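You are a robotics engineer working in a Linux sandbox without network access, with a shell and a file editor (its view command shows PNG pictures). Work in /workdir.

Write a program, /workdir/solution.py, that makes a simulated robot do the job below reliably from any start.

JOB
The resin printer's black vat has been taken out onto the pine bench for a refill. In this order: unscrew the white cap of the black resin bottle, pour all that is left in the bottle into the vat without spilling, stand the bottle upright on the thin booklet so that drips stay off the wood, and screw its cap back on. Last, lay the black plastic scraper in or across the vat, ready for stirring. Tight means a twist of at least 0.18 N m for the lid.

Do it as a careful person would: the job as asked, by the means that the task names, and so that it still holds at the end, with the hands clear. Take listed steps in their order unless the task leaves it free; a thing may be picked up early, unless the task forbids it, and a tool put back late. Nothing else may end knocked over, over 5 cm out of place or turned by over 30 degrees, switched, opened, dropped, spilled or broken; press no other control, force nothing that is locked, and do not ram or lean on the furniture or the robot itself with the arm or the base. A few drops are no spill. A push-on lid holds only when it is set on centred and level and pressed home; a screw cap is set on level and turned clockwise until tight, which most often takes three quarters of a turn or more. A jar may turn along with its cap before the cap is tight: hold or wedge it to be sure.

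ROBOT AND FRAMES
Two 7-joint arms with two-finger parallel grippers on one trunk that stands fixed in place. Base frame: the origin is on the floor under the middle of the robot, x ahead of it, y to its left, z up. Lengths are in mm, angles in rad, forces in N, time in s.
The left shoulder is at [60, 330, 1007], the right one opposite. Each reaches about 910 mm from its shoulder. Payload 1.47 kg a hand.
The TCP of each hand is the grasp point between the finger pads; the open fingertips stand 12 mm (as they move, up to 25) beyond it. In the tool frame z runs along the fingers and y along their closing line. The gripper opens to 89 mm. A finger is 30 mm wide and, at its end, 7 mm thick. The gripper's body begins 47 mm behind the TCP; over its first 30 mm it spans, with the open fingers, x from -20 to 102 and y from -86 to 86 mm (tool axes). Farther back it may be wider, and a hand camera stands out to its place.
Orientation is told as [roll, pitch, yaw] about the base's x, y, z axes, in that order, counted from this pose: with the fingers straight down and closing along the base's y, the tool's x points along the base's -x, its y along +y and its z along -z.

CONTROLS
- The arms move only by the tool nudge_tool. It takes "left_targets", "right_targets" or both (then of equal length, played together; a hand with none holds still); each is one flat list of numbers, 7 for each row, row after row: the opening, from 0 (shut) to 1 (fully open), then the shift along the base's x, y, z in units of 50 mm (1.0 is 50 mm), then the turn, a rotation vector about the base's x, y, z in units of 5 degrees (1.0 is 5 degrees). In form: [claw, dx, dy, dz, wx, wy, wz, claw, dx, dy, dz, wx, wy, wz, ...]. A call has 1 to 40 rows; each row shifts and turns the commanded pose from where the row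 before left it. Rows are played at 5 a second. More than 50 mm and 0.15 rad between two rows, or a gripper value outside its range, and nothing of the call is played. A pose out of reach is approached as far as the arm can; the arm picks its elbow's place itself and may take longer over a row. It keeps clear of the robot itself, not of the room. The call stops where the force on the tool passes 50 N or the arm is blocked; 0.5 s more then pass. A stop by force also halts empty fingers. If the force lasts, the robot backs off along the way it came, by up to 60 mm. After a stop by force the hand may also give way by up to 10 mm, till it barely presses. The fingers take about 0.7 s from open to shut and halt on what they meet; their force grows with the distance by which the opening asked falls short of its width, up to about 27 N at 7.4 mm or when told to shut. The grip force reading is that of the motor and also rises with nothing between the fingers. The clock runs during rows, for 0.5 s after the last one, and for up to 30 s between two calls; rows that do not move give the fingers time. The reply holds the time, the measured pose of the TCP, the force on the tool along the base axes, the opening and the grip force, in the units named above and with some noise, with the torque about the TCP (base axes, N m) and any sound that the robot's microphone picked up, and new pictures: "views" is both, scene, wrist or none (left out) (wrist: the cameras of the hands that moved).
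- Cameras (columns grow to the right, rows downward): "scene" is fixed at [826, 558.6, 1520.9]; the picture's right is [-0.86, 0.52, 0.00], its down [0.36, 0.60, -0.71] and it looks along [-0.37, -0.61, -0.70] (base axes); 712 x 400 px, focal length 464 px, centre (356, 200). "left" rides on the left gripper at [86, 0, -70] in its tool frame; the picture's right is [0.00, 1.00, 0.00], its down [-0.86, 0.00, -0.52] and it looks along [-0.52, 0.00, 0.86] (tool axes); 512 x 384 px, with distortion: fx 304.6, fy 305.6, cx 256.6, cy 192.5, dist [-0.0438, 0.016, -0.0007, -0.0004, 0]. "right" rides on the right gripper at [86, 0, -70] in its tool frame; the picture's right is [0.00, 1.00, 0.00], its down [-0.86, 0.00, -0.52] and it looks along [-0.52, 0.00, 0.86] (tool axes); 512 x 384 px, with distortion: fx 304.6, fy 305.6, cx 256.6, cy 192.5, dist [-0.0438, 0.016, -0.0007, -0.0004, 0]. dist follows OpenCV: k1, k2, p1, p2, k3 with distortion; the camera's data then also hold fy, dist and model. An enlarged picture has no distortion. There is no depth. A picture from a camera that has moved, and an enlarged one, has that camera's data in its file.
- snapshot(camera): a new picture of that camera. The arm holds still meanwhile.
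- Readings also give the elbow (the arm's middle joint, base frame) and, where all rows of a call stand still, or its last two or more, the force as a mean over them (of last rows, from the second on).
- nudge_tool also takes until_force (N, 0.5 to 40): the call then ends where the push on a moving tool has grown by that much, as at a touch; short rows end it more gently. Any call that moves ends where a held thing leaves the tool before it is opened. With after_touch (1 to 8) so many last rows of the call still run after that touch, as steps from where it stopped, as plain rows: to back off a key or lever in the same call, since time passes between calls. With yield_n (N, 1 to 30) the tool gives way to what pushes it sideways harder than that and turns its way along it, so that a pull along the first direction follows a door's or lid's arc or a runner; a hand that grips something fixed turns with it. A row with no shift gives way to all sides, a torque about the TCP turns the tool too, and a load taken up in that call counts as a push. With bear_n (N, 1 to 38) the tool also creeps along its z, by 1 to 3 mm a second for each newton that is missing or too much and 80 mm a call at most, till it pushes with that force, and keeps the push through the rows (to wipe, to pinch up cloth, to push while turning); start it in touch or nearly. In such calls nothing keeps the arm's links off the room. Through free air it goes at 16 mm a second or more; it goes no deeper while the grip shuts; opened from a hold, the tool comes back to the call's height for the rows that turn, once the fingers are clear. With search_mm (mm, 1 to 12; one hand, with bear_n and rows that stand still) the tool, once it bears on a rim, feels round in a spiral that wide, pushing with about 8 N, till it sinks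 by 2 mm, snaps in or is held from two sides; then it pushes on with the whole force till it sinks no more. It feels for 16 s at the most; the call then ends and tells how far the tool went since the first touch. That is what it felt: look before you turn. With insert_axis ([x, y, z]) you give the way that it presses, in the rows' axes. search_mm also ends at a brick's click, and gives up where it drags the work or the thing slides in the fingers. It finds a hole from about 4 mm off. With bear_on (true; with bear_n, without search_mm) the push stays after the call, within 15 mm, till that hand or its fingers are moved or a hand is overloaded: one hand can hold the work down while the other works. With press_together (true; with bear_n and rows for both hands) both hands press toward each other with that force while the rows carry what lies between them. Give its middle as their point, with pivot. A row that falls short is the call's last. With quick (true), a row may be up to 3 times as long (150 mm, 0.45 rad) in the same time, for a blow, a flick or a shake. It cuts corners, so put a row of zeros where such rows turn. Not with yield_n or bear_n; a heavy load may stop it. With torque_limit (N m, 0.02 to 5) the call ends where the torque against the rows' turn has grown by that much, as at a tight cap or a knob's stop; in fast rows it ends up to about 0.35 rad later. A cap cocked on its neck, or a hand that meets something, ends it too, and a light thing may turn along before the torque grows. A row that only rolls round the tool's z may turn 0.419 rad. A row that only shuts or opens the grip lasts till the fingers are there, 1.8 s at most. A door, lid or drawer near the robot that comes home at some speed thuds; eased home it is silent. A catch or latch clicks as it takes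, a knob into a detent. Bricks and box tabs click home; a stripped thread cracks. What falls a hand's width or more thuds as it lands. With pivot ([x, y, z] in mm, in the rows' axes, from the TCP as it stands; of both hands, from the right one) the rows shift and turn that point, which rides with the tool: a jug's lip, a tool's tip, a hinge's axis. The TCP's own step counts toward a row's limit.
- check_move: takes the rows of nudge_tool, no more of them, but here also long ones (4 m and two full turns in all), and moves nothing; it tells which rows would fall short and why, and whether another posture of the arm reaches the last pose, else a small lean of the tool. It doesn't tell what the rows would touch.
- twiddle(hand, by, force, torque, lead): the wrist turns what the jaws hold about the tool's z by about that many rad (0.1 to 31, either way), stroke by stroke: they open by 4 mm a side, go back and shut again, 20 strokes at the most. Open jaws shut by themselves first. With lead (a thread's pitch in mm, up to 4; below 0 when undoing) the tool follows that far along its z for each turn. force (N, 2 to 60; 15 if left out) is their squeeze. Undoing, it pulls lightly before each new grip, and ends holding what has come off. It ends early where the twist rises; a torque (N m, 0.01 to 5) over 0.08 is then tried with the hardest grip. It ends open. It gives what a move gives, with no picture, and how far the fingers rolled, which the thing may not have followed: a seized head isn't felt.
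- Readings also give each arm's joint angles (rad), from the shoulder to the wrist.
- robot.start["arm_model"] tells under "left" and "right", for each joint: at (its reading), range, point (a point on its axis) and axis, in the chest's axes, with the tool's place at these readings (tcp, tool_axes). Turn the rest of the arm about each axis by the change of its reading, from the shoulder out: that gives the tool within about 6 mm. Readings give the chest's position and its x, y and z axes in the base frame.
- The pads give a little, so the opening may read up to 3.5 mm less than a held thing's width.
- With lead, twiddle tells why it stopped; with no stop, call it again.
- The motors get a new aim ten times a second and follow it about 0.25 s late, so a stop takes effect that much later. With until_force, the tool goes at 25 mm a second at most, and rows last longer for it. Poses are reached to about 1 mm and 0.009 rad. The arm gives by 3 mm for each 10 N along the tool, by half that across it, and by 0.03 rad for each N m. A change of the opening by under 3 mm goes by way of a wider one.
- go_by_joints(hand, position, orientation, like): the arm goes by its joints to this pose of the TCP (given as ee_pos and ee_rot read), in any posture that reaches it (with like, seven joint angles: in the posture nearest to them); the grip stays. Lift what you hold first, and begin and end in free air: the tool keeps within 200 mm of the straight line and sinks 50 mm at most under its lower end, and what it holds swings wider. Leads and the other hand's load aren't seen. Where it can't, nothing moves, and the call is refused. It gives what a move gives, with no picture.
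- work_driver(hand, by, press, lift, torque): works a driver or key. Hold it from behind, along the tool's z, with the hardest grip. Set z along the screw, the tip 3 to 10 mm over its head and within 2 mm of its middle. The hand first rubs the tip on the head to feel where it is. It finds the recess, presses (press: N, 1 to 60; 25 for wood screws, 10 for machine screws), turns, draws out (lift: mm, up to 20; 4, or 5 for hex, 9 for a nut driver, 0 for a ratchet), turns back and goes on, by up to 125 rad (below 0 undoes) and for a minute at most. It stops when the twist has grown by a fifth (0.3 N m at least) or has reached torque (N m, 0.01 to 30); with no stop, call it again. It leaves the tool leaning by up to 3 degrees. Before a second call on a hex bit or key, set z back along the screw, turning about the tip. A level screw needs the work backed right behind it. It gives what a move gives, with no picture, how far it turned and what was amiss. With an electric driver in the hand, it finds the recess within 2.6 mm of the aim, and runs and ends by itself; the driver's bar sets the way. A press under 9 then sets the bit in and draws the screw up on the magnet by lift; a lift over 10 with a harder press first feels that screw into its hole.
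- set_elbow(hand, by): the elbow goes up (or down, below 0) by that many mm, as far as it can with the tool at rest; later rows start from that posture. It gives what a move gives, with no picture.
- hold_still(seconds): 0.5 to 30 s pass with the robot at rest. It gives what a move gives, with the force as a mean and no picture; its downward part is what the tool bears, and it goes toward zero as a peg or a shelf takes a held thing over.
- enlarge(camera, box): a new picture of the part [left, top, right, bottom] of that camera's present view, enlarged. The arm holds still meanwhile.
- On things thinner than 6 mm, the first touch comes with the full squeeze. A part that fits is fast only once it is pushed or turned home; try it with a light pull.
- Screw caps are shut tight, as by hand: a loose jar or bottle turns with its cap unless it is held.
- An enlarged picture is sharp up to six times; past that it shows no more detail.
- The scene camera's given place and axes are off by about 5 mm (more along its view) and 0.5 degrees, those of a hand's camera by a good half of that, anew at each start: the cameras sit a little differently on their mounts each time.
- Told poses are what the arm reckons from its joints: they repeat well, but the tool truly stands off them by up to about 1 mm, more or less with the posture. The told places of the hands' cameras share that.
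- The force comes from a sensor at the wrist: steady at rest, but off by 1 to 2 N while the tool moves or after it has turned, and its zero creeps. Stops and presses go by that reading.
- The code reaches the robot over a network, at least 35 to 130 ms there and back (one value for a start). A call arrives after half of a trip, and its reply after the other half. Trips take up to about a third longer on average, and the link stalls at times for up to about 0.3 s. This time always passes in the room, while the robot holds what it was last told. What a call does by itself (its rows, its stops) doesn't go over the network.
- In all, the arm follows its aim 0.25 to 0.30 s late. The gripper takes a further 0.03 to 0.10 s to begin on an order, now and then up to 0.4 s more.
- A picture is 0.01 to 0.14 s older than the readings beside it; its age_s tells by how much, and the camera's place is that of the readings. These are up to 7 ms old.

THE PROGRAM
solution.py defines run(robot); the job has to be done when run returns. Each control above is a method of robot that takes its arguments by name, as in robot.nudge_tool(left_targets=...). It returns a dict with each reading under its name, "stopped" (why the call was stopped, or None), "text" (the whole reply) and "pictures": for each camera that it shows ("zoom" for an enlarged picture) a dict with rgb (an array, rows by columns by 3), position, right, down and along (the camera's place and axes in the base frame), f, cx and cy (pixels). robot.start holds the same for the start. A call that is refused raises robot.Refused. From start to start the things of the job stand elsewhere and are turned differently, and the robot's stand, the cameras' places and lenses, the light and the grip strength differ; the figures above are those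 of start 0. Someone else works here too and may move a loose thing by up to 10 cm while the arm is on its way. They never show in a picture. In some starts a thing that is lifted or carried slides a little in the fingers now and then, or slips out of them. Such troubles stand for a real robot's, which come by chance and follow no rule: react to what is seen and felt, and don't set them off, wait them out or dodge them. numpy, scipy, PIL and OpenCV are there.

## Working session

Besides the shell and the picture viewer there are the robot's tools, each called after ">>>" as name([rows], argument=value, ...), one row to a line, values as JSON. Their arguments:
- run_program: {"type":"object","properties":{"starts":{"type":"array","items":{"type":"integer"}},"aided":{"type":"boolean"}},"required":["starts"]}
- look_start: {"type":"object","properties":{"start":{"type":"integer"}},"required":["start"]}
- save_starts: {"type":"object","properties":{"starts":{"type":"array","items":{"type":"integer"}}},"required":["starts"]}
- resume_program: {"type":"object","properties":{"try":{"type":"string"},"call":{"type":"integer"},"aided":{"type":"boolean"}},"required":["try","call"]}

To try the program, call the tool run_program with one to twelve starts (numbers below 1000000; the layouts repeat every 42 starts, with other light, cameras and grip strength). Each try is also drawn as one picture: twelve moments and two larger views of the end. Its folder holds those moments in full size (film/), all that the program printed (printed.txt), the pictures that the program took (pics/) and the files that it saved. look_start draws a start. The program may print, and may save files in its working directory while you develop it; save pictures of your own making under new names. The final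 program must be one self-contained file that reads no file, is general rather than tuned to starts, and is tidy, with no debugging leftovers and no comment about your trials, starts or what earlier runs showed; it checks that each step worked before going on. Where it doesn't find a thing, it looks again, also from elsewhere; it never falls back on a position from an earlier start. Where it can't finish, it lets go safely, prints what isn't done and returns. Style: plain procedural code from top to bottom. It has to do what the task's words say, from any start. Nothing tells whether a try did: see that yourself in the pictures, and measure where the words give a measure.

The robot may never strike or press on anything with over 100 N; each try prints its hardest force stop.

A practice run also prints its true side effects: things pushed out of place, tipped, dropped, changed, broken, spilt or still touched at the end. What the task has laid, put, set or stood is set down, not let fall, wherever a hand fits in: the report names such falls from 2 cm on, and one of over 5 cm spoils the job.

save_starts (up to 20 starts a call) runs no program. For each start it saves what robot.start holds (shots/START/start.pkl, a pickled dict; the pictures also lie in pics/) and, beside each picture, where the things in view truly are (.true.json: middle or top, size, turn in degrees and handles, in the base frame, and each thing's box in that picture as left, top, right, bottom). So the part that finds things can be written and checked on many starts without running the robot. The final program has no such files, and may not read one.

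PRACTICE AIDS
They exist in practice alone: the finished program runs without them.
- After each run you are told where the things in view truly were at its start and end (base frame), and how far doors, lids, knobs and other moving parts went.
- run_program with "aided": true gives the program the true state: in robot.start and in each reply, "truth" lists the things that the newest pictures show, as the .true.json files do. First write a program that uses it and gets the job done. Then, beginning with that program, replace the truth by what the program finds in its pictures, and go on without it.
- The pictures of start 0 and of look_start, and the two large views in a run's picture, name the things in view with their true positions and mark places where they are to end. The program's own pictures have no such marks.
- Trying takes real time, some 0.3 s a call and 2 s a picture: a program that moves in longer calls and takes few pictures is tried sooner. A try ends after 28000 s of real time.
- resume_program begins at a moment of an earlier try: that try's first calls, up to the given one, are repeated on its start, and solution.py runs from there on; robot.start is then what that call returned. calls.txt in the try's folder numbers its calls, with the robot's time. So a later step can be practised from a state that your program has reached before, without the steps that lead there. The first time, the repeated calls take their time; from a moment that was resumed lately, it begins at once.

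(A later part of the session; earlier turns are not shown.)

```bash
cd /workdir && cat src/d_look.py; cat dev/hook.py; cat build.sh; cat dev/mkres.py; cat ctx lg
```

```text
# ---------------------------------------------------------------- looking for things

# The least match of colours, and the least share of a fitting outline, at which a thing counts as found.
CONVINCING = {"bottle": (0.12, 0.4), "vat": (0.35, 0.42), "booklet": (0.35, 0.48), "scraper": (0.3, 0.45),
              "cap": (0.45, 0.5)}
# Things whose colours may be taken for part of another.
CONFUSING = {"bottle": [], "vat": ["bottle"], "booklet": ["bottle"], "scraper": ["bottle", "vat"],
             "cap": ["bottle", "booklet"]}
# How far a fit may move a held thing, and the slides along its z from which that fit is begun.
IN_HAND = {"bottle": ((6, 6, 10, 3, 3, 0), sorted(range(-64, 49, 8), key=abs)),
           "cap": ((3, 3, 1, 0, 0, 0), (0, -4, -8)), "scraper": ((8, 3, 1, 0, 3, 3), (0,))}


def looks_of(name):
    return "open bottle" if name == "bottle" and "cap" in THINGS else name


def parts_of(names):
    return [placed(THINGS[name], part) for name in names if name in THINGS
            for parts in SHAPES[looks_of(name)].values() for part in parts]


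def look(hand):
    """A new view from a hand's camera, with its own fingers and the other arm blanked out."""
    view = make_view(call("snapshot", camera=hand)["pictures"][hand], MOUNT[hand])
    disc = rings((1.1, 0))[::3] @ view["pose"][:3, :3].T
    balls = [ball[:3] + ball[3] * disc for ball in arm_balls(other(hand), joints(other(hand)))]
    fingers = [placed(tool(hand), part) for part in finger_parts(width(hand))]
    return covered(covered(view, balls + [np.vstack(fingers[2::2]), np.vstack(fingers[3::2])]), fingers[:2], 2)


def calibrate(hand, pictures):
    """Find how a camera sits on its mount from where the open fingers appear in a few of its pictures."""
    view = make_view(dict(pictures[-1], rgb=np.max([picture["rgb"] for picture in pictures], 0)), np.eye(4))
    told = tool(hand)
    found, _, fitting = fit([view], "fingers", told, (3, 3, 4, 0.3, 0.3, 0.3), (22, 14, 8, 4, 3))
    MOUNT[hand] = inverse(view["pose"]) @ told @ inverse(found) @ view["pose"]
    return fitting > 0.5


def ground(pose):
    """Height of what a thing at this place stands on."""
    for name, height in (("vat", VAT_FLOOR), ("booklet", 4)):
        if name in THINGS and distance_to({name: THINGS[name]}, pose[None, :3, 3], level=True)[0] == 0:
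            return BENCH + height
    return BENCH


def locate(name, views, within=150):
    """Find a standing thing in these views, near where it was if that is known. Tells whether it was found."""
    hiding = CONFUSING[name] + [held["name"] for held in HELD.values()]
    views = [covered(view, parts_of(hiding), 3) for view in views]
    x, y, _ = np.moveaxis(GRID - THINGS["bench"][:3, 3], -1, 0)
    allowed = (x > 0) & (x < 400) & (y > 0) & (y < 760)
    allowed &= distance_to({"bench": THINGS["bench"]}, GRID.reshape(-1, 3), level=True).reshape(x.shape) > 10
    if name in THINGS:
        allowed &= length(GRID[..., :2] - THINGS[name][:2, 3]) < within
    found = [(0, None, 0, 0)]
    for score, pose in search(views, looks_of(name), BENCH, allowed):
        if name in ("bottle", "cap"):
            pose[2, 3] = ground(pose)
        found.append((score, *fit(views, looks_of(name), pose)))
    score, pose, seen, fitting = max(found, key=lambda item: item[0] * item[3])
    if seen < 0.45 or score < CONVINCING[name][0] or fitting < CONVINCING[name][1]:
        return False
    THINGS[name] = pose
    return True


def find(*names):
    """Locate things with both cameras as they stand, then from other places with an empty hand."""
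    views = [look(hand) for hand in HANDS]
    missing = [name for name in names if not locate(name, views, 1000)]
    for number, hand in itertools.product(range(4), HANDS[::-1]):
        if missing and hand not in HELD:
            for idle in HANDS:
                if idle not in HELD:
                    go_home(idle)
            travel(hand, vantage(hand, number))
            views = [look(hand) for hand in HANDS]
            missing = [name for name in missing if not locate(name, views, 1000)]
    if missing:
        raise Trouble(f"the {missing[0]} was not found")


def turned_by(name, before):
    """How far a thing has turned, as far as its shape shows that."""
    period = {"scraper": 360, "vat": 180, "booklet": 180}.get(name)
    return (yaw_of(THINGS[name]) - yaw_of(before) + period / 2) % period - period / 2 if period else 0


def has_moved(name, before, tolerance):
    return apart(THINGS[name], before) > tolerance or abs(turned_by(name, before)) > tolerance


def still_there(name, views, tolerance):
    """Whether a thing's outline lies where it is thought to be; if so, its pose is refined."""
    before = THINGS[name]
    views = [covered(view, parts_of([held["name"] for held in HELD.values()]), 3) for view in views]
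    THINGS[name], seen, fitting = fit(views, looks_of(name), before, reaches=(16, 10, 6, 4, 3))
    if seen > 0.15 and fitting > 0.8 * CONVINCING[name][1] and not has_moved(name, before, tolerance):
        return True
    THINGS[name] = before
    return False


def watch(name, *hands):
    """Make sure that a thing has stayed put, else find it anew. Tells whether it had stayed."""
    before = THINGS[name]
    if not still_there(name, [look(hand) for hand in hands], 9):
        find(name)
    if has_moved(name, before, 9):
        return False
    THINGS[name] = before
    return True


def is_capped(hand):
    """Whether a hand's camera, from close by, shows white on the bottle's mouth."""
    view = look(hand)
    return sample(view["white"], project(view, placed(THINGS["bottle"], rings((7, 156))))[None]).mean() > 0.4


def look_at_load(hand):
    """Measure how a held thing sits in the fingers. Gives how far it has slid since the last look."""
    held, view = HELD[hand], look(hand)
    name, best = held["name"], 0.3
    before, (freedom, slides) = THINGS[name], IN_HAND[name]
    for slide in slides:
        pose, seen, fitting = fit([view], looks_of(name), before @ shift(z=slide), freedom,
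                                  (24, 14, 8, 4, 3) if name == "bottle" else (10, 6, 4, 3))
        if seen > 0.3 and fitting > best:
            best, held["pose"] = fitting, inverse(tool(hand)) @ pose
        if best > 0.5:
            break
    follow_held()
    return length(THINGS[name][:3, 3] - before[:3, 3])


def survey():
    """Raise both hands over the bench, calibrate their cameras and find everything."""
    for hand in HANDS:
        change_posture(hand, vantage(hand), False)
        claw(hand, 89)
    views = []
    for hand in HANDS:
        pictures = [STATE["robot"].start["pictures"][hand]]
        for number in (2, 0, 3, 0):
            glide(hand, vantage(hand, number), stride=35)
            pictures.append(call("snapshot", camera=hand)["pictures"][hand])
            if number == 0 and calibrate(hand, pictures):
                break
        else:
            raise Trouble(f"the {hand} camera does not show its fingers")
        fingers = [placed(inverse(CAMERA), part) for part in finger_parts(89)]
        for picture in pictures[1:]:
            view = make_view(picture, MOUNT[hand])
            views.append(covered(view, [placed(view["pose"] @ inverse(MOUNT[hand]), part) for part in fingers]))
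    THINGS["bench"] = find_bench_corner(views)
    missing = [name for name in ("bottle", "vat", "booklet", "scraper") if not locate(name, views)]
    if missing:
        find(*missing)




# ======== dev hook
import pickle, traceback, time as _time, zlib
np.set_printoptions(suppress=True, precision=1, linewidth=220)
_LOG = open('log.txt', 'w'); _N = {'calls': 0, 'pic': 0, 'depth': 0}; _TRUE = {}
_NAMES = {'bottle': 'resin bottle', 'vat': 'resin vat', 'booklet': 'booklet', 'scraper': 'plastic scraper', 'cap': 'lid'}
def _log(*a): _LOG.write(' ' * _N['depth'] + ' '.join(str(x) for x in a) + '\n'); _LOG.flush()
def _fmt(x):
    if isinstance(x, np.ndarray) and x.shape == (4, 4): return f"<{x[0,3]:.0f},{x[1,3]:.0f},{x[2,3]:.0f} h{heading_of(x) if x[2,2]<.5 else yaw_of(x):.0f} t{np.degrees(np.arccos(min(1,abs(x[2,2])))):.0f}>"
    if isinstance(x, (tuple, list)) and len(x) < 7 and not any(isinstance(y, dict) for y in x): return '(' + ','.join(_fmt(y) for y in x) + ')'
    if isinstance(x, np.ndarray) and x.size < 4: return str(x)
    if isinstance(x, (float, np.floating)): return f'{x:.2f}'
    return str(x) if isinstance(x, (str, int, bool, np.bool_, type(None))) else '_'
def _err(n):
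    t = _TRUE.get(_NAMES.get(n))
    if n not in THINGS: return ''
    if not t: return f'{n} {_fmt(THINGS[n])}'
    c = placed(THINGS[n], [0, 0, {'bottle': 79, 'vat': 15, 'booklet': 2, 'scraper': 6, 'cap': 8}[n]])
    return f"{n} {_fmt(THINGS[n])} ERR {c - t['centre']}" + (f" {(yaw_of(THINGS[n]) - t['yaw'] + 90) % 180 - 90:.1f}" if n in YAWS else '') + f" truetilt {t['tilt']}"
_call = call
def call(control, **k):
    r = _call(control, **k); _N['calls'] += 1
    if control == 'snapshot':
        for t in r.get('truth') or []:
            o = _TRUE.get(t['name']); _TRUE[t['name']] = t
            if o and t['name'] in _NAMES.values() and length(np.subtract(o['centre'], t['centre'])[:2]) > 9 and t['name'] not in [_NAMES[h['name']] for h in HELD.values()] + ['lid'] * ('cap' not in THINGS): _log('## MOVED', t['name'], o['centre'], t['centre'], t['tilt'])
        p = dict(r['pictures'][k['camera']]); p['rgb'] = cv2.imencode('.png', p['rgb'])[1]
        pickle.dump(dict(pic=p, hand=k['camera'], STATE={a: b for a, b in STATE.items() if a not in ('robot', 'pictures')}, THINGS=THINGS, HELD=HELD, MOUNT=MOUNT, CLAW=CLAW, true=_TRUE), open(f"c{_N['calls']:03d}.pkl", 'wb'))
        _log(f"[{_N['calls']}] snap {k['camera']}")
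    else:
        h = k.get('hand') or ('left' if 'left_targets' in k else 'right')
        _log(f"[{_N['calls']}] t{r['time']:.0f} {control[:4]} {h[0]} {_fmt(tool(h))} F{r.get(h + '_mean force') or r[h + '_wrist_force']} T{r[h + '_torque']} w{width(h)}{' LOWGRIP' if h in HELD and r[h+'_grip_force']<12 else ''} q{joints(h)}", (r['stopped'] or '')[:90], r.get('heard') or '')
    return r
def _wrap(name):
    f = globals()[name]
    def g(*a, **k):
        quiet = name in ('is_capped', 'watch', 'bearing_point', 'fit', 'search', 'screwing_plan', 'scraper_plan', 'work_place', 'calibrate', 'find_bench_corner', 'load')
        if not quiet: _log('>', name, *[_fmt(x) for x in a])
        _N['depth'] += 1; t = _time.process_time()
        try: r = f(*a, **k)
        except Exception as e:
            if not getattr(e, 'told', 0): _log('!!', name, repr(e)); e.told = 1
            raise
        finally: _N['depth'] -= 1
        if name in ('locate', 'still_there'): _log('<', r, _err(a[0]))
        elif name == 'look_at_load': _log('<', f'{r:.0f}', _err(HELD[a[0]]['name']), HELD[a[0]]['pose'][:3, 3])
        elif name == 'calibrate': _log('<', name, r, MOUNT[a[0]][:3, 3])
        elif r is not None: _log('<', name, _fmt(r), f'{_time.process_time() - t:.0f}s' if _time.process_time() - t > 2 else '')
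        return r
    g.__name__ = name; globals()[name] = g
for _n in 'fit search locate still_there look_at_load calibrate find_bench_corner find travel take set_down load screwing_plan scraper_plan work_place screw_stroke recover is_capped watch put_away check_bottle carry catch_bottle drag_scraper fetch_cap bearing_point make_scraper_handy unscrew_cap park_cap pour stand_on_booklet seat_cap tighten_cap scraper_into_vat'.split():
    if _n in globals(): _wrap(_n)
_run = run
def run(robot):
    _TRUE.update({t['name']: t for t in robot.start.get('truth') or []})
    try: _run(robot)
    except Exception: _log(traceback.format_exc()); print(traceback.format_exc()[-600:])
    print('calls', _N['calls'], 'time', STATE['time'])
#!/bin/sh
# ./build.sh [extra dev files]  -> solution.py
cd /workdir; cat src/*.py "$@" > solution.py; python3 -m py_compile solution.py && wc -l solution.py
# python3 dev/mkres.py RUN/snapshotcall  -> /tmp/res.py with restore(robot)
import sys,pickle,glob,base64
r,n=sys.argv[1].split('/'); f=[f for f in sorted(glob.glob(f'/workdir/runs/{r}*/c*.pkl')) if int(f[-7:-4])<=int(n)][-1]
d=pickle.load(open(f,'rb')); keep={k:d[k] for k in('THINGS','HELD','MOUNT','CLAW')}; keep['STATE']={k:v for k,v in d['STATE'].items() if k not in('truth','text')}
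if 'DONE' in d: keep['DONE']=d['DONE']
open('/tmp/res.py','w').write(f'''
import base64
def restore(robot):
    for k,v in pickle.loads(base64.b64decode({base64.b64encode(pickle.dumps(keep))!r})).items(): globals()[k].update(v)
    STATE.update(robot.start, robot=robot)
def yaw():
    t = {{x['name']: x for x in STATE['robot'].snapshot(camera='right').get('truth') or []}}
    if 'lid' in t: _log('YAW', t['resin bottle']['yaw'], (t['lid']['yaw'] - t['resin bottle']['yaw']) % 360, t['lid']['centre'], t['lid']['tilt'], t.get('booklet', {{}}).get('yaw'))
    return t
''')
#!/bin/sh
# ./ctx RUN_startS pattern before after
f=/workdir/runs/$1/log.txt; n=$(grep -n "$2" $f | head -1 | cut -d: -f1)
sed -n "$((n-$3)),$((n+$4))p" $f | sed 's/ q\[[^]]*\]//; s/ T\[[^]]*\]//; s/  */ /g; s/, /,/g; s/ truetilt 0//; s/ nudg//; s/ (\(right\|left\) hand): the force on.*/ force/' | grep -v " snap \|< fit\|< search\|> look_at\|> still\|> locate" | cut -c1-130
#!/bin/sh
# ./lg RUN_startS from to  : compact log (T=1 keeps torques, A=1 keeps everything)
[ -z "$T" ] && TT='s/ T\[[^]]*\]//'
[ -z "$A" ] && SK='plywood\| snap \|< search\|< fit\|> travel\|> look_at\|> still\|> locate' || SK='plywood'
sed -e "$TT" -e 's/ q\[[^]]*\]//; s/ truetilt 0//; s/  */ /g; s/, /,/g; s/stopped in row \([0-9]*\) ([a-z]* hand): the \([a-z]* [a-z]* [a-z]*\).*/STOP \1 \2/; s/ nudg//; s/\] t[0-9]* /] /' /workdir/runs/$1*/log.txt | awk -v a="$2" -v b="$3" '{ if (match($0,/^ ?\[[0-9]+\]/)) {s=$0; sub(/^ ?\[/,"",s); n=s+0} if (n>=a && n<=b) print }' | grep -v "$SK" | cut -c1-130
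```

```bash
cd /workdir && cat src/b_see.py; ls runs/037_start90 runs/037_start90/pics | head -150 | tr '\n' ' '
```

```text
# ---------------------------------------------------------------- what things look like

BLADE = mirrored([(-80, 45, 0), (-80, 45, 1), (7, 13, 0), (7, 13, 5)])
HANDLE = np.vstack([block((7, 80), (-12, 12), (3, 9)), block((9, 78), (-9, 9), (0, 12))])
BODY = rings((35, 0), (35.3, 4), (35.3, 106), (33, 112), (14, 136))
NECK = rings((15, 138), (15, NECK_TOP))
COLLAR = rings((18.2, 139.7), (18.2, 141.2))
CAP = rings((18, 0), (18, 15), (17, 16))
VAT = np.vstack([rings((9.5, 0))[::3] + corner for corner in
                 np.vstack([block((-90.5, 90.5), (-58, 58), (30, 30)), block((-84.5, 84.5), (-52, 52), (0, 0))])])
BOOKLET = block((-50, 50), (-65, 65), (2, 4))
PAD = np.vstack([block((-15, 15), (44.4, 51.4), (-30, 10.5)), block((-13, 13), (44.4, 47), (12, 12)),
                 block((-15, 15), (53, 53), (-30, -30))])

# Convex parts of each thing by colour, for fitting outlines.
SHAPES = {
    "vat": {"dark": [VAT]},
    "booklet": {"white": [BOOKLET]},
    "scraper": {"dark": [BLADE, HANDLE]},
    "bottle": {"dark": [BODY], "white": [CAP + [0, 0, CAP_SEAT]]},
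    "open bottle": {"dark": [BODY, NECK], "white": [COLLAR]},
    "cap": {"white": [CAP]},
    "fingers": {"dark": [PAD, PAD * [1, -1, 1]]},
}

# Level slices of each thing, for searching: height, colour, parts, and whether other colours surround the slice.
SLICES = {
    "vat": [(24, "dark", [VAT], True)],
    "booklet": [(4, "white", [BOOKLET], True)],
    "scraper": [(5, "dark", [BLADE, HANDLE], True)],
    "bottle": [(153, "white", [rings((19, 0))], True), (108, "dark", [rings((34, 0))], False),
               (6, "plain", [rings((33, 0))], False)],
    "open bottle": [(150, "dark", [rings((12, 0))], False), (108, "dark", [rings((35, 0))], True),
                    (6, "plain", [rings((33, 0))], False)],
    "cap": [(11, "white", [rings((17, 0))], True)],
}
YAWS = {"vat": range(0, 180, 6), "booklet": range(0, 180, 6), "scraper": range(0, 360, 6)}

CELL = 3.0
GRID = np.stack(np.meshgrid(np.arange(420, 1040, CELL), np.arange(-440, 480, CELL), [0.0]), -1)[:, :, 0]
ON_BENCH = (30, 30, 0, 0, 0, 20)    # how far a fit may move a standing thing along and about its x, y and z


# ---------------------------------------------------------------- seeing

def ramp(values, zero, one):
    return np.clip((values - zero) / (one - zero), 0, 1)


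def make_view(picture, mount):
    """A camera's pose and lens, with its picture sorted into colours."""
    red, _, blue = cv2.split(cv2.GaussianBlur(picture["rgb"].astype(np.float32), (0, 0), 0.6))
    warmth = (red - blue) / (red + 20)
    plain = ramp(warmth, 0.2, 0.1)
    wood = red[(plain < 0.1) & (red > 60)]
    level = float(np.percentile(wood, 60)) if wood.size > 3000 else 140.0
    plain = np.maximum(plain, ramp(red / level, 0.45, 0.3))
    pose = shift(*picture["position"])
    pose[:3, :3] = np.column_stack([picture["right"], picture["down"], picture["along"]])
    return {"pose": pose @ mount, "lens": picture, "plain": plain, "clear": np.ones_like(red),
            "wood": ramp(warmth, 0.13, 0.28) * ramp(red / level, 0.5, 0.7),
            "dark": plain * ramp(red / level, 0.85, 0.65), "white": plain * ramp(blue / level, 0.65, 0.9),
            "tone": {"dark": -red / level, "white": blue / level}}


def project(view, points):
    lens = view["lens"]
    local = placed(inverse(view["pose"]), points)
    x, y = np.moveaxis(local[..., :2] / np.maximum(local[..., 2:], 5), -1, 0)
    k1, k2, p1, p2, k3 = lens["dist"]
    r = np.minimum(x * x + y * y, 1.5)
    gain = 1 + k1 * r + k2 * r ** 2 + k3 * r ** 3 + 2 * (p1 * y + p2 * x)
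    return np.stack([lens["cx"] + lens["f"] * (x * gain + p2 * r),
                     lens["cy"] + lens["fy"] * (y * gain + p1 * r)], -1).astype(np.float32)


def sample(image, pixels):
    return cv2.remap(image, pixels.astype(np.float32), None, cv2.INTER_LINEAR)


def covered(view, parts, margin=5):
    """The view with the places blanked out where these convex parts appear."""
    clear = view["clear"].copy()
    for part in parts:
        part = part[placed(inverse(view["pose"]), part)[:, 2] > 20]
        if len(part):
            hull = cv2.convexHull(project(view, part).astype(np.int32))
            cv2.fillConvexPoly(clear, hull, 0)
            cv2.polylines(clear, [hull], True, 0, 2 * margin)
    return dict(view, clear=clear)


def outline(view, parts):
    """Points along the joint silhouette of convex parts, and the outward direction of each in the picture."""
    corners = [part[cv2.convexHull(project(view, part), returnPoints=False)[:, 0]] for part in parts]
    points, normals = [], []
    for hull in corners:
        loop = np.vstack([hull, hull[:1]])
        edges = np.diff(project(view, loop), axis=0)
        way = np.r_[0, np.cumsum(length(edges))]
        marks = (np.arange(70) + 0.5) * way[-1] / 70
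        spots = np.column_stack([np.interp(marks, way, column) for column in loop.T])
        along = edges[np.searchsorted(way, marks) - 1]
        others = [project(view, part) for part in corners if part is not hull]
        outer = [all(cv2.pointPolygonTest(polygon, pixel.tolist(), True) < -1 for polygon in others)
                 for pixel in project(view, spots)]
        points.append(spots[outer])
        normals.append((along[:, ::-1] * [1, -1] / length(along)[:, None])[outer])
    return np.vstack(points), np.vstack(normals)


def find_edges(view, colour, pixels, normals, reach):
    """For each outline point: how far out the colour ends, how plain that edge is, and whether it can be seen."""
    steps = np.arange(-reach - 1.5, reach + 1.6, 0.5)
    lines = pixels[:, None] + steps[None, :, None] * normals[:, None]
    tone = sample(view["tone"][colour], lines)
    drop = (tone[:, :-6] - tone[:, 6:]) * (0.3 + 0.7 * sample(view["plain"], lines - 2 * normals[:, None])[:, :-6])
    clear = sample(view["clear"], lines) > 0.99
    drop = np.maximum(drop, 0) * clear[:, :-6] * clear[:, 6:]
    steps = steps[3:-3]
    best = np.argmax(np.sqrt(drop) * (1 - 0.3 * (steps / reach) ** 2), axis=1)
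    height = drop[np.arange(len(best)), best]
    peak = np.maximum(drop - 0.6 * height[:, None], 0) * (abs(steps - steps[best, None]) <= 2)
    return peak @ steps / (peak.sum(1) + 1e-9), ramp(height, 0.05, 0.15), clear[:, 2 * reach:2 * reach + 7].all(1)


def fit(views, name, pose, freedom=ON_BENCH, reaches=(10, 6, 4, 3, 3)):
    """Move a thing's outline onto its edges. Gives the pose, and the shares of the outline that show and that fit."""
    moves = [shift(*row[:3]) @ turn(*row[3:]) for row in 0.1 * np.eye(6)]
    freedom, gone = np.array(freedom, float), np.zeros(6)
    for reach in reaches:
        rows = []
        for view, (colour, parts) in itertools.product(views, SHAPES[name].items()):
            points, normals = outline(view, [placed(pose, part) for part in parts])
            pixels, local = project(view, points), placed(inverse(pose), points)
            slopes = [10 * np.sum((project(view, placed(pose @ move, local)) - pixels) * normals, 1) for move in moves]
            rows.append(np.column_stack([*slopes, *find_edges(view, colour, pixels, normals, reach)]))
        rows = np.vstack(rows)
        slopes, (miss, strength, seen) = rows[:, :6] * freedom, rows[:, 6:].T
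        step = np.zeros(6)
        for scale in (reach, reach / 2, reach / 3, reach / 4):
            weighted = slopes.T * (0.3 * seen * strength / (1 + ((miss - slopes @ step) / scale) ** 2) ** 2)
            step = np.linalg.solve(weighted @ slopes + np.eye(6), weighted @ miss - gone)
        gone += step
        pose = pose @ shift(*(step * freedom)[:3]) @ turn(*(step * freedom)[3:])
    fits = seen * (strength > 0.5) * (abs(miss - slopes @ step) < 1.5)
    return pose, seen.mean() * len(views), fits.sum() / max(seen.sum(), 1)


def from_above(views, colour, height):
    """Sums over the views, on a level grid: of a colour where it can be seen, and of where it can be seen."""
    maps = [(view, project(view, GRID + [0, 0, height])) for view in views]
    return (sum(sample(view[colour] * view["clear"], pixels) for view, pixels in maps),
            sum(sample(view["clear"], pixels) for view, pixels in maps))


def search(views, name, height, allowed):
    """The few poses, standing at this height on the allowed cells, where the colours best match a thing."""
    maps = [from_above(views, colour, height + z) for z, colour, _, _ in SLICES[name]]
    yaws, scores = YAWS.get(name, [0]), []
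    for yaw in yaws:
        score = allowed.astype(np.float32)
        for (_, _, parts, ringed), (colour, seen) in zip(SLICES[name], maps):
            half = int(length(np.vstack(parts)[:, :2]).max() / CELL) + 7
            inside = np.zeros((2 * half + 1, 2 * half + 1), np.float32)
            for part in parts:
                cells = np.rint(placed(turn(z=yaw), part)[:, :2] / CELL + half).astype(np.int32)
                cv2.fillConvexPoly(inside, cv2.convexHull(cells), 1)
            away = cv2.distanceTransform((1 - inside).astype(np.uint8), cv2.DIST_L2, 3)
            ring = ((away > 1) & (away < 6)).astype(np.float32)
            for mask, wanted in [(inside, colour), (ring, seen - colour)][:1 + ringed]:
                hits, total = (cv2.filter2D(image, -1, mask / mask.sum(), borderType=cv2.BORDER_CONSTANT)
                               for image in (wanted, seen))
                score *= hits / (total + 0.1)
        scores.append(score)
    best, turns, poses = np.max(scores, 0), np.argmax(scores, 0), []
    while len(poses) < 3 and best.max() > 0.1:
        cell = np.unravel_index(np.argmax(best), best.shape)
        poses.append((best[cell], shift(*GRID[cell][:2], height) @ turn(z=yaws[turns[cell]])))
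        best[length(GRID - GRID[cell]) < 30] = 0
    return poses


def find_bench_corner(views):
    """The bench's near right corner: where the wood begins along x and along y."""
    wood, seen = from_above(views, "wood", BENCH)
    corner = []
    for axis, strip, (first, last) in ((0, (-220, 400), (450, 650)), (1, (620, 880), (-370, -170))):
        places = GRID[..., axis].mean(axis)
        inside = (GRID[..., 1 - axis] > strip[0]) & (GRID[..., 1 - axis] < strip[1])
        share = (wood * inside).sum(axis) / ((seen * inside).sum(axis) + 1)
        behind, before = (np.convolve(share, np.repeat(side, [5, 1, 5]) / 5, "same") for side in ([1, 0, 0], [0, 0, 1]))
        edge = (behind - before) * (1 - before) ** 2 * (places > first) * (places < last)
        if edge.max() < 0.07:
            raise Trouble("the edge of the bench was not found")
        corner.append(places[np.argmax(edge)])
    return shift(*corner, BENCH)


runs/037_start90: calls.txt film film.png pics printed.txt solution.py  runs/037_start90/pics: 000_left.json 000_left.png 000_right.json 000_right.png 000_scene.json 000_scene.png 007_right.json 007_right.png 010_right.json 010_right.png 012_left.json 012_left.png 014_left.json 014_left.png 018_right.json 018_right.png 021_right.json 021_right.png 023_right.json 023_right.png 025_right.json 025_right.png 027_right.json 027_right.png 030_right.json 030_right.png 032_right.json 032_right.png 034_right.json 034_right.png 037_right.json 037_right.png 043_right.json 043_right.png 051_right.json 051_right.png 054_right.json 054_right.png 056_right.json 056_right.png 058_right.json 058_right.png 060_right.json 060_right.png 063_right.json 063_right.png 065_right.json 065_right.png 066_right.json 066_right.png 067_right.json 067_right.png 100_right.json 100_right.png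 102_right.json 102_right.png 105_right.json 105_right.png 107_right.json 107_right.png 110_left.json 110_left.png 118_right.json 118_right.png 119_left.json 119_left.png 120_left.json 120_left.png 122_right.json 122_right.png 124_left.json 124_left.png 126_right.json 126_right.png 130_right.json 130_right.png 133_right.json 133_right.png 137_right.json 137_right.png 140_right.json 140_right.png 146_right.json 146_right.png 148_right.json 148_right.png 152_left.json 152_left.png 153_right.json 153_right.png 154_left.json 154_left.png 156_right.json 156_right.png 158_right.json 158_right.png 161_right.json 161_right.png 162_left.json 162_left.png 163_right.json 163_right.png 164_left.json 164_left.png 165_right.json 165_right.png 167_left.json 167_left.png 168_right.json 168_right.png 169_left.json 169_left.png 170_right.json 170_right.png 172_left.json 172_left.png 173_right.json 173_right.png 174_left.json 174_left.png 175_right.json 175_right.png 177_right.json 177_right.png 187_right.json 187_right.png 189_right.json 189_right.png 191_right.json 191_right.png 193_right.json 193_right.png 198_right.json 198_right.png 200_right.json 200_right.png 202_right.json 202_right.png 204_right.json 204_right.png 208_right.json 
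```

```bash
cd /workdir && ./build.sh dev/hook.py && python3 -c "
from PIL import Image
import glob
fs=['152_left','162_left','163_right','164_left']
ims=[Image.open(f'runs/037_start90/pics/{f}.png') for f in fs]
W=Image.new('RGB',(1024,768))
for i,m in enumerate(ims): W.paste(m,((i%2)*512,(i//2)*384))
W.save('/tmp/m90.png')"
```

```text
1633 solution.py
```

View /tmp/m90.png

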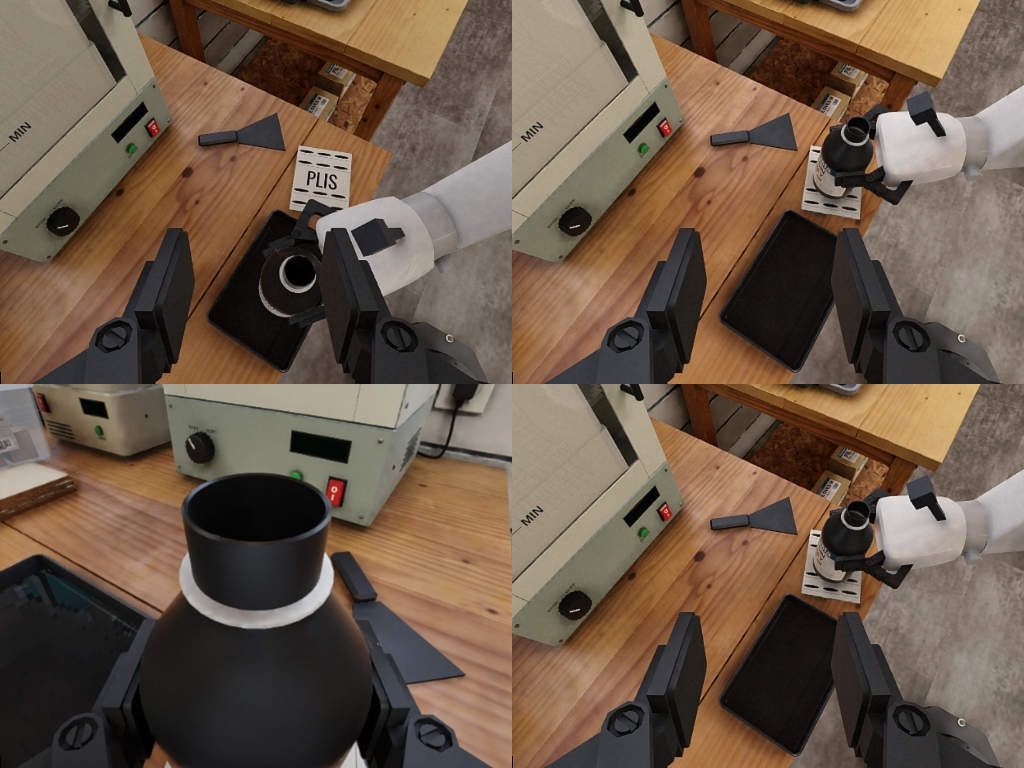

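>>> run_program(starts=[90,78], aided=true)

```text
start 90: the program ran to its end; ended at 391 s after 267 calls; force stops 0; side effects: none; picture: runs/038_start90/film.png
truly, at the start (base frame, mm): resin bottle middle [611.0, 252.0, 859.0], turned 156.0 degrees; resin vat middle [620.0, 50.0, 795.0], turned 90.0 degrees; booklet middle [645.0, -147.0, 782.0], turned -159.0 degrees; plastic scraper middle [860.0, -19.0, 786.0], turned 40.0 degrees; lid middle [611.0, 252.0, 933.0], turned 156.0 degrees
truly, at the end (base frame, mm): resin bottle middle [647.0, -140.0, 863.0], turned 128.0 degrees; resin vat middle [620.0, 50.0, 795.0], turned 90.0 degrees; booklet middle [645.0, -147.0, 782.0], turned -159.0 degrees; plastic scraper middle [819.0, -148.0, 786.0], turned 41.0 degrees; lid middle [604.0, 276.0, 788.0], turned 64.0 degrees; plywood card middle [737.0, 372.0, 806.0], turned 1.0 degrees; plywood card middle [740.0, 373.0, 802.0], turned 1.0 degrees; plywood card middle [740.0, 373.0, 798.0], turned -1.0 degrees; wash and cure station door middle [951.0, 52.0, 1127.0], turned to 0.0 degrees (shut 0.0, open 110.0); plywood card middle [740.0, 374.0, 794.0], turned 0.0 degrees; plywood card middle [737.0, 372.0, 790.0], turned -1.0 degrees; plywood card middle [738.0, 371.0, 786.0], turned 0.0 degrees; plywood card middle [740.0, 372.0, 782.0], turned 1.0 degrees
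truly, parts that move: wash and cure station door turns from 0 (shut) to 110 (open) degrees: 0 at the start, 0 to 0 on the way, 0 at the end; wash and cure station start button slides from 0 (shut) to 3 (open) mm: -0 at the start, -0 to -0 on the way, -0 at the end; wash and cure station power switch turns from -7 (shut) to 7 (open) degrees: -7 at the start, -7 to -7 on the way, -7 at the end; wash and cure station mode dial turns from 0 (shut) to 70 (open) degrees: -0 at the start, -0 to -0 on the way, -0 at the end; resin printer print button slides from 0 (shut) to 3 (open) mm: -0 at the start, -0 to -0 on the way, -0 at the end; tile case front clasp turns from 0 (shut) to 60 (open) degrees: -0 at the start, -0 to -0 on the way, -0 at the end
stand on booklet: no clear way for the right hand
stand on booklet: no clear way for the right hand
stand on booklet: no clear way for the right hand
stand on booklet: the bottle could not be gripped
stand on booklet: the bottle could not be gripped
Not done: stand the bottle on the booklet; screw the cap back on; lay the scraper in the vat; check the result
calls 267 time 390.9

start 78: the program ran to its end; ended at 562 s after 303 calls; force stops 0; side effects: none; picture: runs/038_start78/film.png
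truly, at the start (base frame, mm): resin bottle middle [702.0, 148.0, 859.0], turned -179.0 degrees; resin vat middle [578.0, -44.0, 795.0], turned -105.0 degrees; booklet middle [630.0, -259.0, 782.0], turned 49.0 degrees; plastic scraper middle [841.0, -206.0, 786.0], turned 5.0 degrees; pipe reducer middle [662.0, 672.0, 842.0], turned 0.0 degrees; wooden tile middle [719.0, 541.0, 938.0], turned -8.0 degrees; wooden tile middle [712.0, 493.0, 938.0], turned -8.0 degrees; tile case back clasp middle [774.0, 577.0, 966.0], turned to -0.0 degrees (shut 0.0, open 60.0); clear offcut box lid middle [745.0, 525.0, 920.0], turned -4.0 degrees; clear tile case lid middle [765.0, 510.0, 973.0], turned -8.0 degrees; wood block middle [685.0, 555.0, 810.0], turned -6.0 degrees; wooden tile middle [768.0, 534.0, 938.0], turned -8.0 degrees; clear tile case middle [765.0, 510.0, 946.0], turned -8.0 degrees; wooden tile middle [762.0, 486.0, 938.0], turned -8.0 degrees; wood block middle [685.0, 495.0, 817.0], turned -3.0 degrees; tile case front clasp middle [756.0, 443.0, 966.0], turned to -0.0 degrees (shut 0.0, open 60.0)
truly, at the end (base frame, mm): resin bottle middle [622.0, -260.0, 863.0], turned 81.0 degrees; resin vat middle [578.0, -44.0, 795.0], turned -105.0 degrees; booklet middle [627.0, -260.0, 782.0], turned 47.0 degrees; plastic scraper middle [579.0, -46.0, 793.0], turned 75.0 degrees; lid middle [622.0, -260.0, 938.0], turned 95.0 degrees; tile case front clasp middle [756.0, 443.0, 966.0], turned to -0.0 degrees (shut 0.0, open 60.0); wooden tile middle [712.0, 493.0, 938.0], turned -8.0 degrees; plywood card middle [687.0, 322.0, 806.0], turned 1.0 degrees; plywood card middle [690.0, 323.0, 802.0], turned 1.0 degrees; wooden tile middle [762.0, 486.0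, 938.0], turned -8.0 degrees; clear tile case lid middle [765.0, 510.0, 973.0], turned -8.0 degrees; plywood card middle [690.0, 323.0, 798.0], turned -1.0 degrees; plywood card middle [690.0, 324.0, 794.0], turned 0.0 degrees; plywood card middle [687.0, 322.0, 790.0], turned -1.0 degrees; plywood card middle [688.0, 321.0, 786.0], turned 0.0 degrees; plywood card middle [690.0, 322.0, 782.0], turned 1.0 degrees
truly, parts that move: tile case back clasp turns from 0 (shut) to 60 (open) degrees: -0 at the start, -0 to -0 on the way, -0 at the end; tile case front clasp turns from 0 (shut) to 60 (open) degrees: -0 at the start, -0 to -0 on the way, -0 at the end; wash and cure station door turns from 0 (shut) to 110 (open) degrees: 0 at the start, 0 to 0 on the way, 0 at the end; wash and cure station mode dial turns from 0 (shut) to 70 (open) degrees: -0 at the start, -0 to -0 on the way, -0 at the end; wash and cure station power switch turns from -7 (shut) to 7 (open) degrees: -7 at the start, -7 to -7 on the way, -7 at the end; wash and cure station start button slides from 0 (shut) to 3 (open) mm: -0 at the start, -0 to -0 on the way, -0 at the end; resin printer print button slides from 0 (shut) to 3 (open) mm: -0 at the start, -0 to -0 on the way, -0 at the end
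calls 303 time 560.8
```

```bash
cd /workdir && f=runs/038_start90/log.txt; n=$(grep -n "> stand_on_booklet" $f | head -1 | cut -d: -f1); sed -n "$n,$((n+130))p" $f | sed 's/ q\[[^]]*\]//; s/ T\[[^]]*\]//; s/  */ /g; s/, /,/g; s/ truetilt 0//; s/ nudg//' | cut -c1-130
```

```text
> stand_on_booklet
 > travel left <620,110,1160 h-58 t55>
 [124] t242 l <620,110,1160 h-58 t55> F[1.26,-0.84,0.83] w53.5 
 [125] snap left
 > still_there booklet _ 9
 < fit (<640,-135,780 h21 t0>,0.60,0.90) 
 < False booklet <646,-148,780 h21 t0> ERR [ 0.5 -0.7 0. ] 0.1
 > find booklet
 [126] snap right
 [127] snap left
 > locate booklet _ 1000
 < search ((0.57,<642,-143,780 h24 t0>),(0.43,<654,-173,780 h24 t0>),(0.40,<714,445,780 h0 t0>)) 
 < fit (<640,-135,780 h21 t0>,0.59,0.93) 
 < fit (<645,-148,780 h21 t0>,0.63,0.98) 
 < fit (<711,416,780 h1 t0>,0.66,0.93) 
 < True booklet <640,-135,780 h21 t0> ERR [-5.4 12.4 0. ] -0.0
 < watch False 
 > carry right _ 16
 [128] t244 r <608,57,914 h52 t81> F[-0.06,0.01,-0.58] w70.8 
 > look_at_load right
 [129] snap right
 < fit (<609,59,824 h-15 t0>,0.74,0.70) 
 < 2 bottle <609,59,824 h-15 t0> ERR [ 0.8 1.8 -0.7] truetilt 1 [-87.8 -0.4 16. ]
 [130] t254 r <642,-134,914 h33 t81> F[-0.15,-0.07,-0.57] w70.8 
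 > look_at_load right
 [131] snap right
 < fit (<644,-135,825 h-35 t1>,0.74,0.71) 
 < 1 bottle <644,-135,825 h-35 t1> ERR [ 0.4 1.2 -0.9] truetilt 1 [-87.5 0.1 14.6]
 [132] t256 r <643,-135,888 h33 t81> F[0.08,0.01,-0.44] w70.8 
 > look_at_load right
 [133] snap right
 < fit (<645,-136,799 h-35 t1>,0.74,0.72) 
 < 1 bottle <645,-136,799 h-35 t1> ERR [ 1.1 0.9 -1.1] truetilt 1 [-87.7 0.6 15.1]
 [134] snap left
 > still_there booklet _ 9
 < fit (<645,-148,780 h21 t0>,0.59,1.00) 
 < False booklet <640,-135,780 h21 t0> ERR [-5.4 12.4 0. ] -0.0
 > find booklet
 [135] snap right
 [136] snap left
 > locate booklet _ 1000
 < search ((0.64,<795,451,780 h0 t0>),(0.43,<825,445,780 h156 t0>),(0.37,<765,445,780 h66 t0>)) 
 < fit (<800,449,780 h1 t0>,0.69,0.77) 
 < fit (<800,449,780 h180 t0>,0.70,0.71) 
 < fit (<785,434,780 h91 t0>,0.63,0.80) 
 < True booklet <800,449,780 h1 t0> ERR [154.7 595.9 0. ] -20.1
 < watch False 
 > carry right _ 16
 !! carry Trouble('no clear way for the right hand')
> recover
 > look_at_load right
 [137] snap right
 < fit (<645,-136,799 h-35 t1>,0.74,0.71) 
 < 0 bottle <645,-136,799 h-35 t1> ERR [ 1.3 0.9 -0.9] truetilt 1 [-87.5 0.7 15.2]
> stand_on_booklet
 > travel left <620,110,1160 h-58 t55>
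 [138] t259 l <620,110,1161 h-58 t55> F[1.22,-0.42,0.78] w53.5 
 [139] snap left
 > still_there booklet _ 9
 < fit (<800,449,780 h1 t0>,0.00,0.00) 
 < False booklet <800,449,780 h1 t0> ERR [154.7 595.9 0. ] -20.1
 > find booklet
 [140] snap right
 [141] snap left
 > locate booklet _ 1000
 < search ((0.64,<795,451,780 h0 t0>),(0.43,<825,445,780 h156 t0>),(0.36,<765,445,780 h66 t0>)) 
 < fit (<800,449,780 h1 t0>,0.69,0.73) 
 < fit (<800,449,780 h-180 t0>,0.70,0.69) 
 < fit (<785,434,780 h91 t0>,0.63,0.77) 
 < True booklet <800,449,780 h1 t0> ERR [154.8 596. 0. ] -20.1
 < watch True 
 > carry right _ 16
 !! carry Trouble('no clear way for the right hand')
> recover
 > look_at_load right
 [142] snap right
 < fit (<645,-136,799 h-35 t1>,0.73,0.71) 
 < 0 bottle <645,-136,799 h-35 t1> ERR [ 1.3 0.9 -0.9] truetilt 1 [-87.7 0.8 15.2]
> stand_on_booklet
 > travel left <620,110,1160 h-58 t55>
 [143] t262 l <620,109,1160 h-58 t55> F[1.33,-0.38,0.54] w53.5 
 [144] snap left
 > still_there booklet _ 9
 < fit (<800,449,780 h1 t0>,0.00,0.00) 
 < False booklet <800,449,780 h1 t0> ERR [154.7 595.9 0. ] -20.1
 > find booklet
 [145] snap right
 [146] snap left
 > locate booklet _ 1000
 < search ((0.64,<795,451,780 h0 t0>),(0.43,<825,445,780 h156 t0>),(0.36,<765,445,780 h66 t0>)) 
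 < fit (<800,449,780 h1 t0>,0.69,0.75) 
 < fit (<800,449,780 h-180 t0>,0.70,0.71) 
 < fit (<785,434,780 h91 t0>,0.63,0.80) 
 < True booklet <800,449,780 h1 t0> ERR [154.7 596.1 0. ] -19.9
 < watch True 
 > carry right _ 16
 !! carry Trouble('no clear way for the right hand')
> recover
 > look_at_load right
 [147] snap right
 < fit (<645,-136,799 h-35 t1>,0.73,0.71) 
 < 0 bottle <645,-136,799 h-35 t1> ERR [ 1.3 0.9 -0.9] truetilt 1 [-87.7 0.7 15.1]
> put_away right
 > carry right _ 16
 [148] t265 r <647,-139,885 h33 t81> F[0.19,0.04,-0.56] w70.8 
 > look_at_load right
 [149] snap right
 < fit (<649,-139,796 h-35 t0>,0.73,0.71) 
 < 1 bottle <649,-139,796 h-35 t0> ERR [ 0.7 0.7 -0.2] truetilt 1 [-87.7 1.2 15.1]
 > set_down right <647,-139,869 h33 t81>
 [150] t266 r <647,-140,885 h33 t81> F[0.04,0.14,-0.59] w70.8 
 [151] t269 r <647,-139,872 h33 t81> F[-0.1,0.0,0.0] w70.8 stopped in row 8 (right hand): the force on the tool changed by as much
 [152] t270 r <647,-139,872 h33 t81> F[-0.14,-0.02,-0.02] w88.8 
 [153] t273 r <564,-192,892 h33 t81> F[-0.2,-0.01,0.1] w88.8 
> stand_on_booklet
 > take bottle _
 > travel left <560,230,1160 h-15 t49>
 [154] t275 l <560,230,1160 h-15 t49> F[1.24,0.14,-0.5] w53.5 
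 [155] t276 go_b l <560,230,1160 h-15 t49> F[1.4,-0.1,-0.5] w53.5 
 [156] t278 r <564,-192,892 h33 t81> F[-0.06,0.0,0.06] w88.8 
 > travel right <559,-195,889 h32 t80>
 [157] t279 r <559,-195,889 h32 t80> F[-0.12,-0.11,-0.08] w88.8 
 [158] snap right
 > locate bottle _
 < search ((0.37,<669,-122,780 h0 t0>),(0.22,<645,-140,780 h0 t0>),(0.15,<732,-119,780 h0 t0>)) 
 < fit (<655,-133,780 h7 t0>,1.00,0.51) 
 < fit (<655,-133,780 h-8 t0>,1.00,0.51) 
 < fit (<724,-128,780 h-1 t0>,1.00,0.23) 
 < True bottle <655,-133,780 h7 t0> ERR [ 8.1 6.9 -4. ]
 [159] t280 r <594,-171,882 h32 t80> F[0.38,-0.05,-0.04] w88.8 
 [160] snap right
```

```bash
cd /workdir && f=runs/038_start90/log.txt; n=$(grep -n "\[160\]" $f | head -1 | cut -d: -f1); sed -n "$n,$((n+50))p" $f | sed 's/ q\[[^]]*\]//; s/ T\[[^]]*\]//; s/  */ /g; s/, /,/g; s/ truetilt 0//; s/ nudg//' | cut -c1-130; ls dev; ls runs | tail -80 | tr '\n' ' '
```

```text
 [160] snap right
 > still_there bottle _ 6
 < fit (<654,-135,780 h1 t0>,1.00,0.34) 
 < True bottle <654,-135,780 h1 t0> ERR [ 7.1 5.3 -4. ]
 [161] t282 r <609,-161,878 h32 t80> F[-0.1,0.0,-0.2] w88.8 
 [162] snap right
 > still_there bottle _ 6
 < fit (<653,-135,780 h-12 t0>,1.00,0.31) 
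 < False bottle <654,-135,780 h1 t0> ERR [ 7.1 5.3 -4. ]
 [163] t284 r <559,-196,890 h32 t80> F[-0.31,0.09,-0.01] w88.8 
 [164] t285 r <559,-196,889 h32 t80> F[0.03,0.12,0.0] w88.8 
 > travel right <565,-191,889 h32 t80>
 [165] t286 r <565,-191,889 h32 t80> F[0.06,0.18,-0.11] w88.8 
 [166] snap right
 > locate bottle _
 < search ((0.36,<666,-125,780 h0 t0>),(0.19,<639,-140,780 h0 t0>),(0.17,<738,-116,780 h0 t0>)) 
 < fit (<655,-134,780 h1 t0>,1.00,0.52) 
 < fit (<655,-134,780 h6 t0>,1.00,0.52) 
 < fit (<726,-126,780 h-4 t0>,1.00,0.23) 
 < True bottle <655,-134,780 h1 t0> ERR [ 7.8 6.5 -4. ]
 [167] t288 r <594,-172,882 h32 t80> F[0.2,0.2,-0.29] w88.8 
 [168] snap right
 > still_there bottle _ 6
 < fit (<653,-135,780 h-2 t0>,1.00,0.35) 
 < True bottle <653,-135,780 h-2 t0> ERR [ 6.5 5.2 -4. ]
 [169] t290 r <609,-162,879 h32 t80> F[0.1,-0.2,0.0] w88.8 
 [170] snap right
 > still_there bottle _ 6
 < fit (<653,-135,780 h-7 t0>,1.00,0.35) 
 < True bottle <653,-135,780 h-7 t0> ERR [ 6.1 5.1 -4. ]
 [171] t291 r <625,-153,875 h33 t80> F[0.0,0.2,0.0] w88.8 
 [172] snap right
 > still_there bottle _ 6
 < fit (<652,-135,780 h-9 t0>,0.96,0.34) 
 < True bottle <652,-135,780 h-9 t0> ERR [ 5.3 4.6 -4. ]
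 [173] t293 r <639,-143,872 h32 t80> F[0.1,0.1,0.1] w88.8 
 [174] snap right
 > still_there bottle _ 6
 < fit (<651,-136,780 h-15 t0>,0.90,0.32) 
 < False bottle <652,-135,780 h-9 t0> ERR [ 5.3 4.6 -4. ]
 [175] t295 r <565,-191,889 h32 t80> F[-0.31,-0.22,0.13] w88.8 
 [176] t296 r <565,-191,889 h32 t80> F[0.08,-0.15,0.07] w88.8 
 > travel right <563,-191,889 h32 t80>
 [177] t298 r <564,-191,889 h32 t80> F[0.08,-0.16,0.03] w88.8 
 [178] snap right
 > locate bottle _
 < search ((0.36,<666,-125,780 h0 t0>),(0.19,<639,-143,780 h0 t0>),(0.16,<738,-116,780 h0 t0>)) 
 < fit (<655,-134,780 h4 t0>,1.00,0.49) 
 < fit (<647,-138,780 h3 t0>,1.00,0.29) 
 < fit (<726,-126,780 h-3 t0>,1.00,0.22) 
 < True bottle <655,-134,780 h4 t0> ERR [ 7.9 6.4 -4. ]
benchv.py
cands.py
casts.py
e1.py
e2.py
e3.py
e4.py
e5.py
e6.py
ed.py
ends.py
hook.py
kin.py
lib0.py
lib1.py
lib2.py
lib3.py
measure.py
mixmc.py
mkinj.py
mkres.py
mont.py
off.py
parkmc.py
plan.py
planall.py
reachmc.py
solution_v4.py
solution_v5.py
src_v1
src_v2
src_v3
src_v4
undo.py
yaws.py
024_start11 024_start17 024_start18 024_start19 024_start20 024_start21 024_start22 025_start10 026_start11 026_start20 026_start24 026_start25 026_start26 026_start27 026_start29 027_start11 028_start11 029_start25 029_start42 029_start43 029_start44 029_start45 029_start46 029_start47 029_start48 029_start49 029_start50 029_start51 030_start54 030_start55 030_start56 030_start57 030_start58 030_start62 030_start63 030_start65 030_start66 030_start68 030_start70 031_start68 032_start62 033_start30 033_start31 033_start32 033_start33 033_start34 033_start35 033_start36 033_start37 033_start38 033_start39 033_start40 033_start41 034_start33 034_start39 035_start110 035_start33 035_start52 035_start53 035_start59 035_start60 035_start61 035_start64 035_start69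 035_start71 036_start110 037_start102 037_start105 037_start72 037_start75 037_start78 037_start81 037_start84 037_start87 037_start90 037_start93 037_start96 037_start99 038_start78 038_start90 
```

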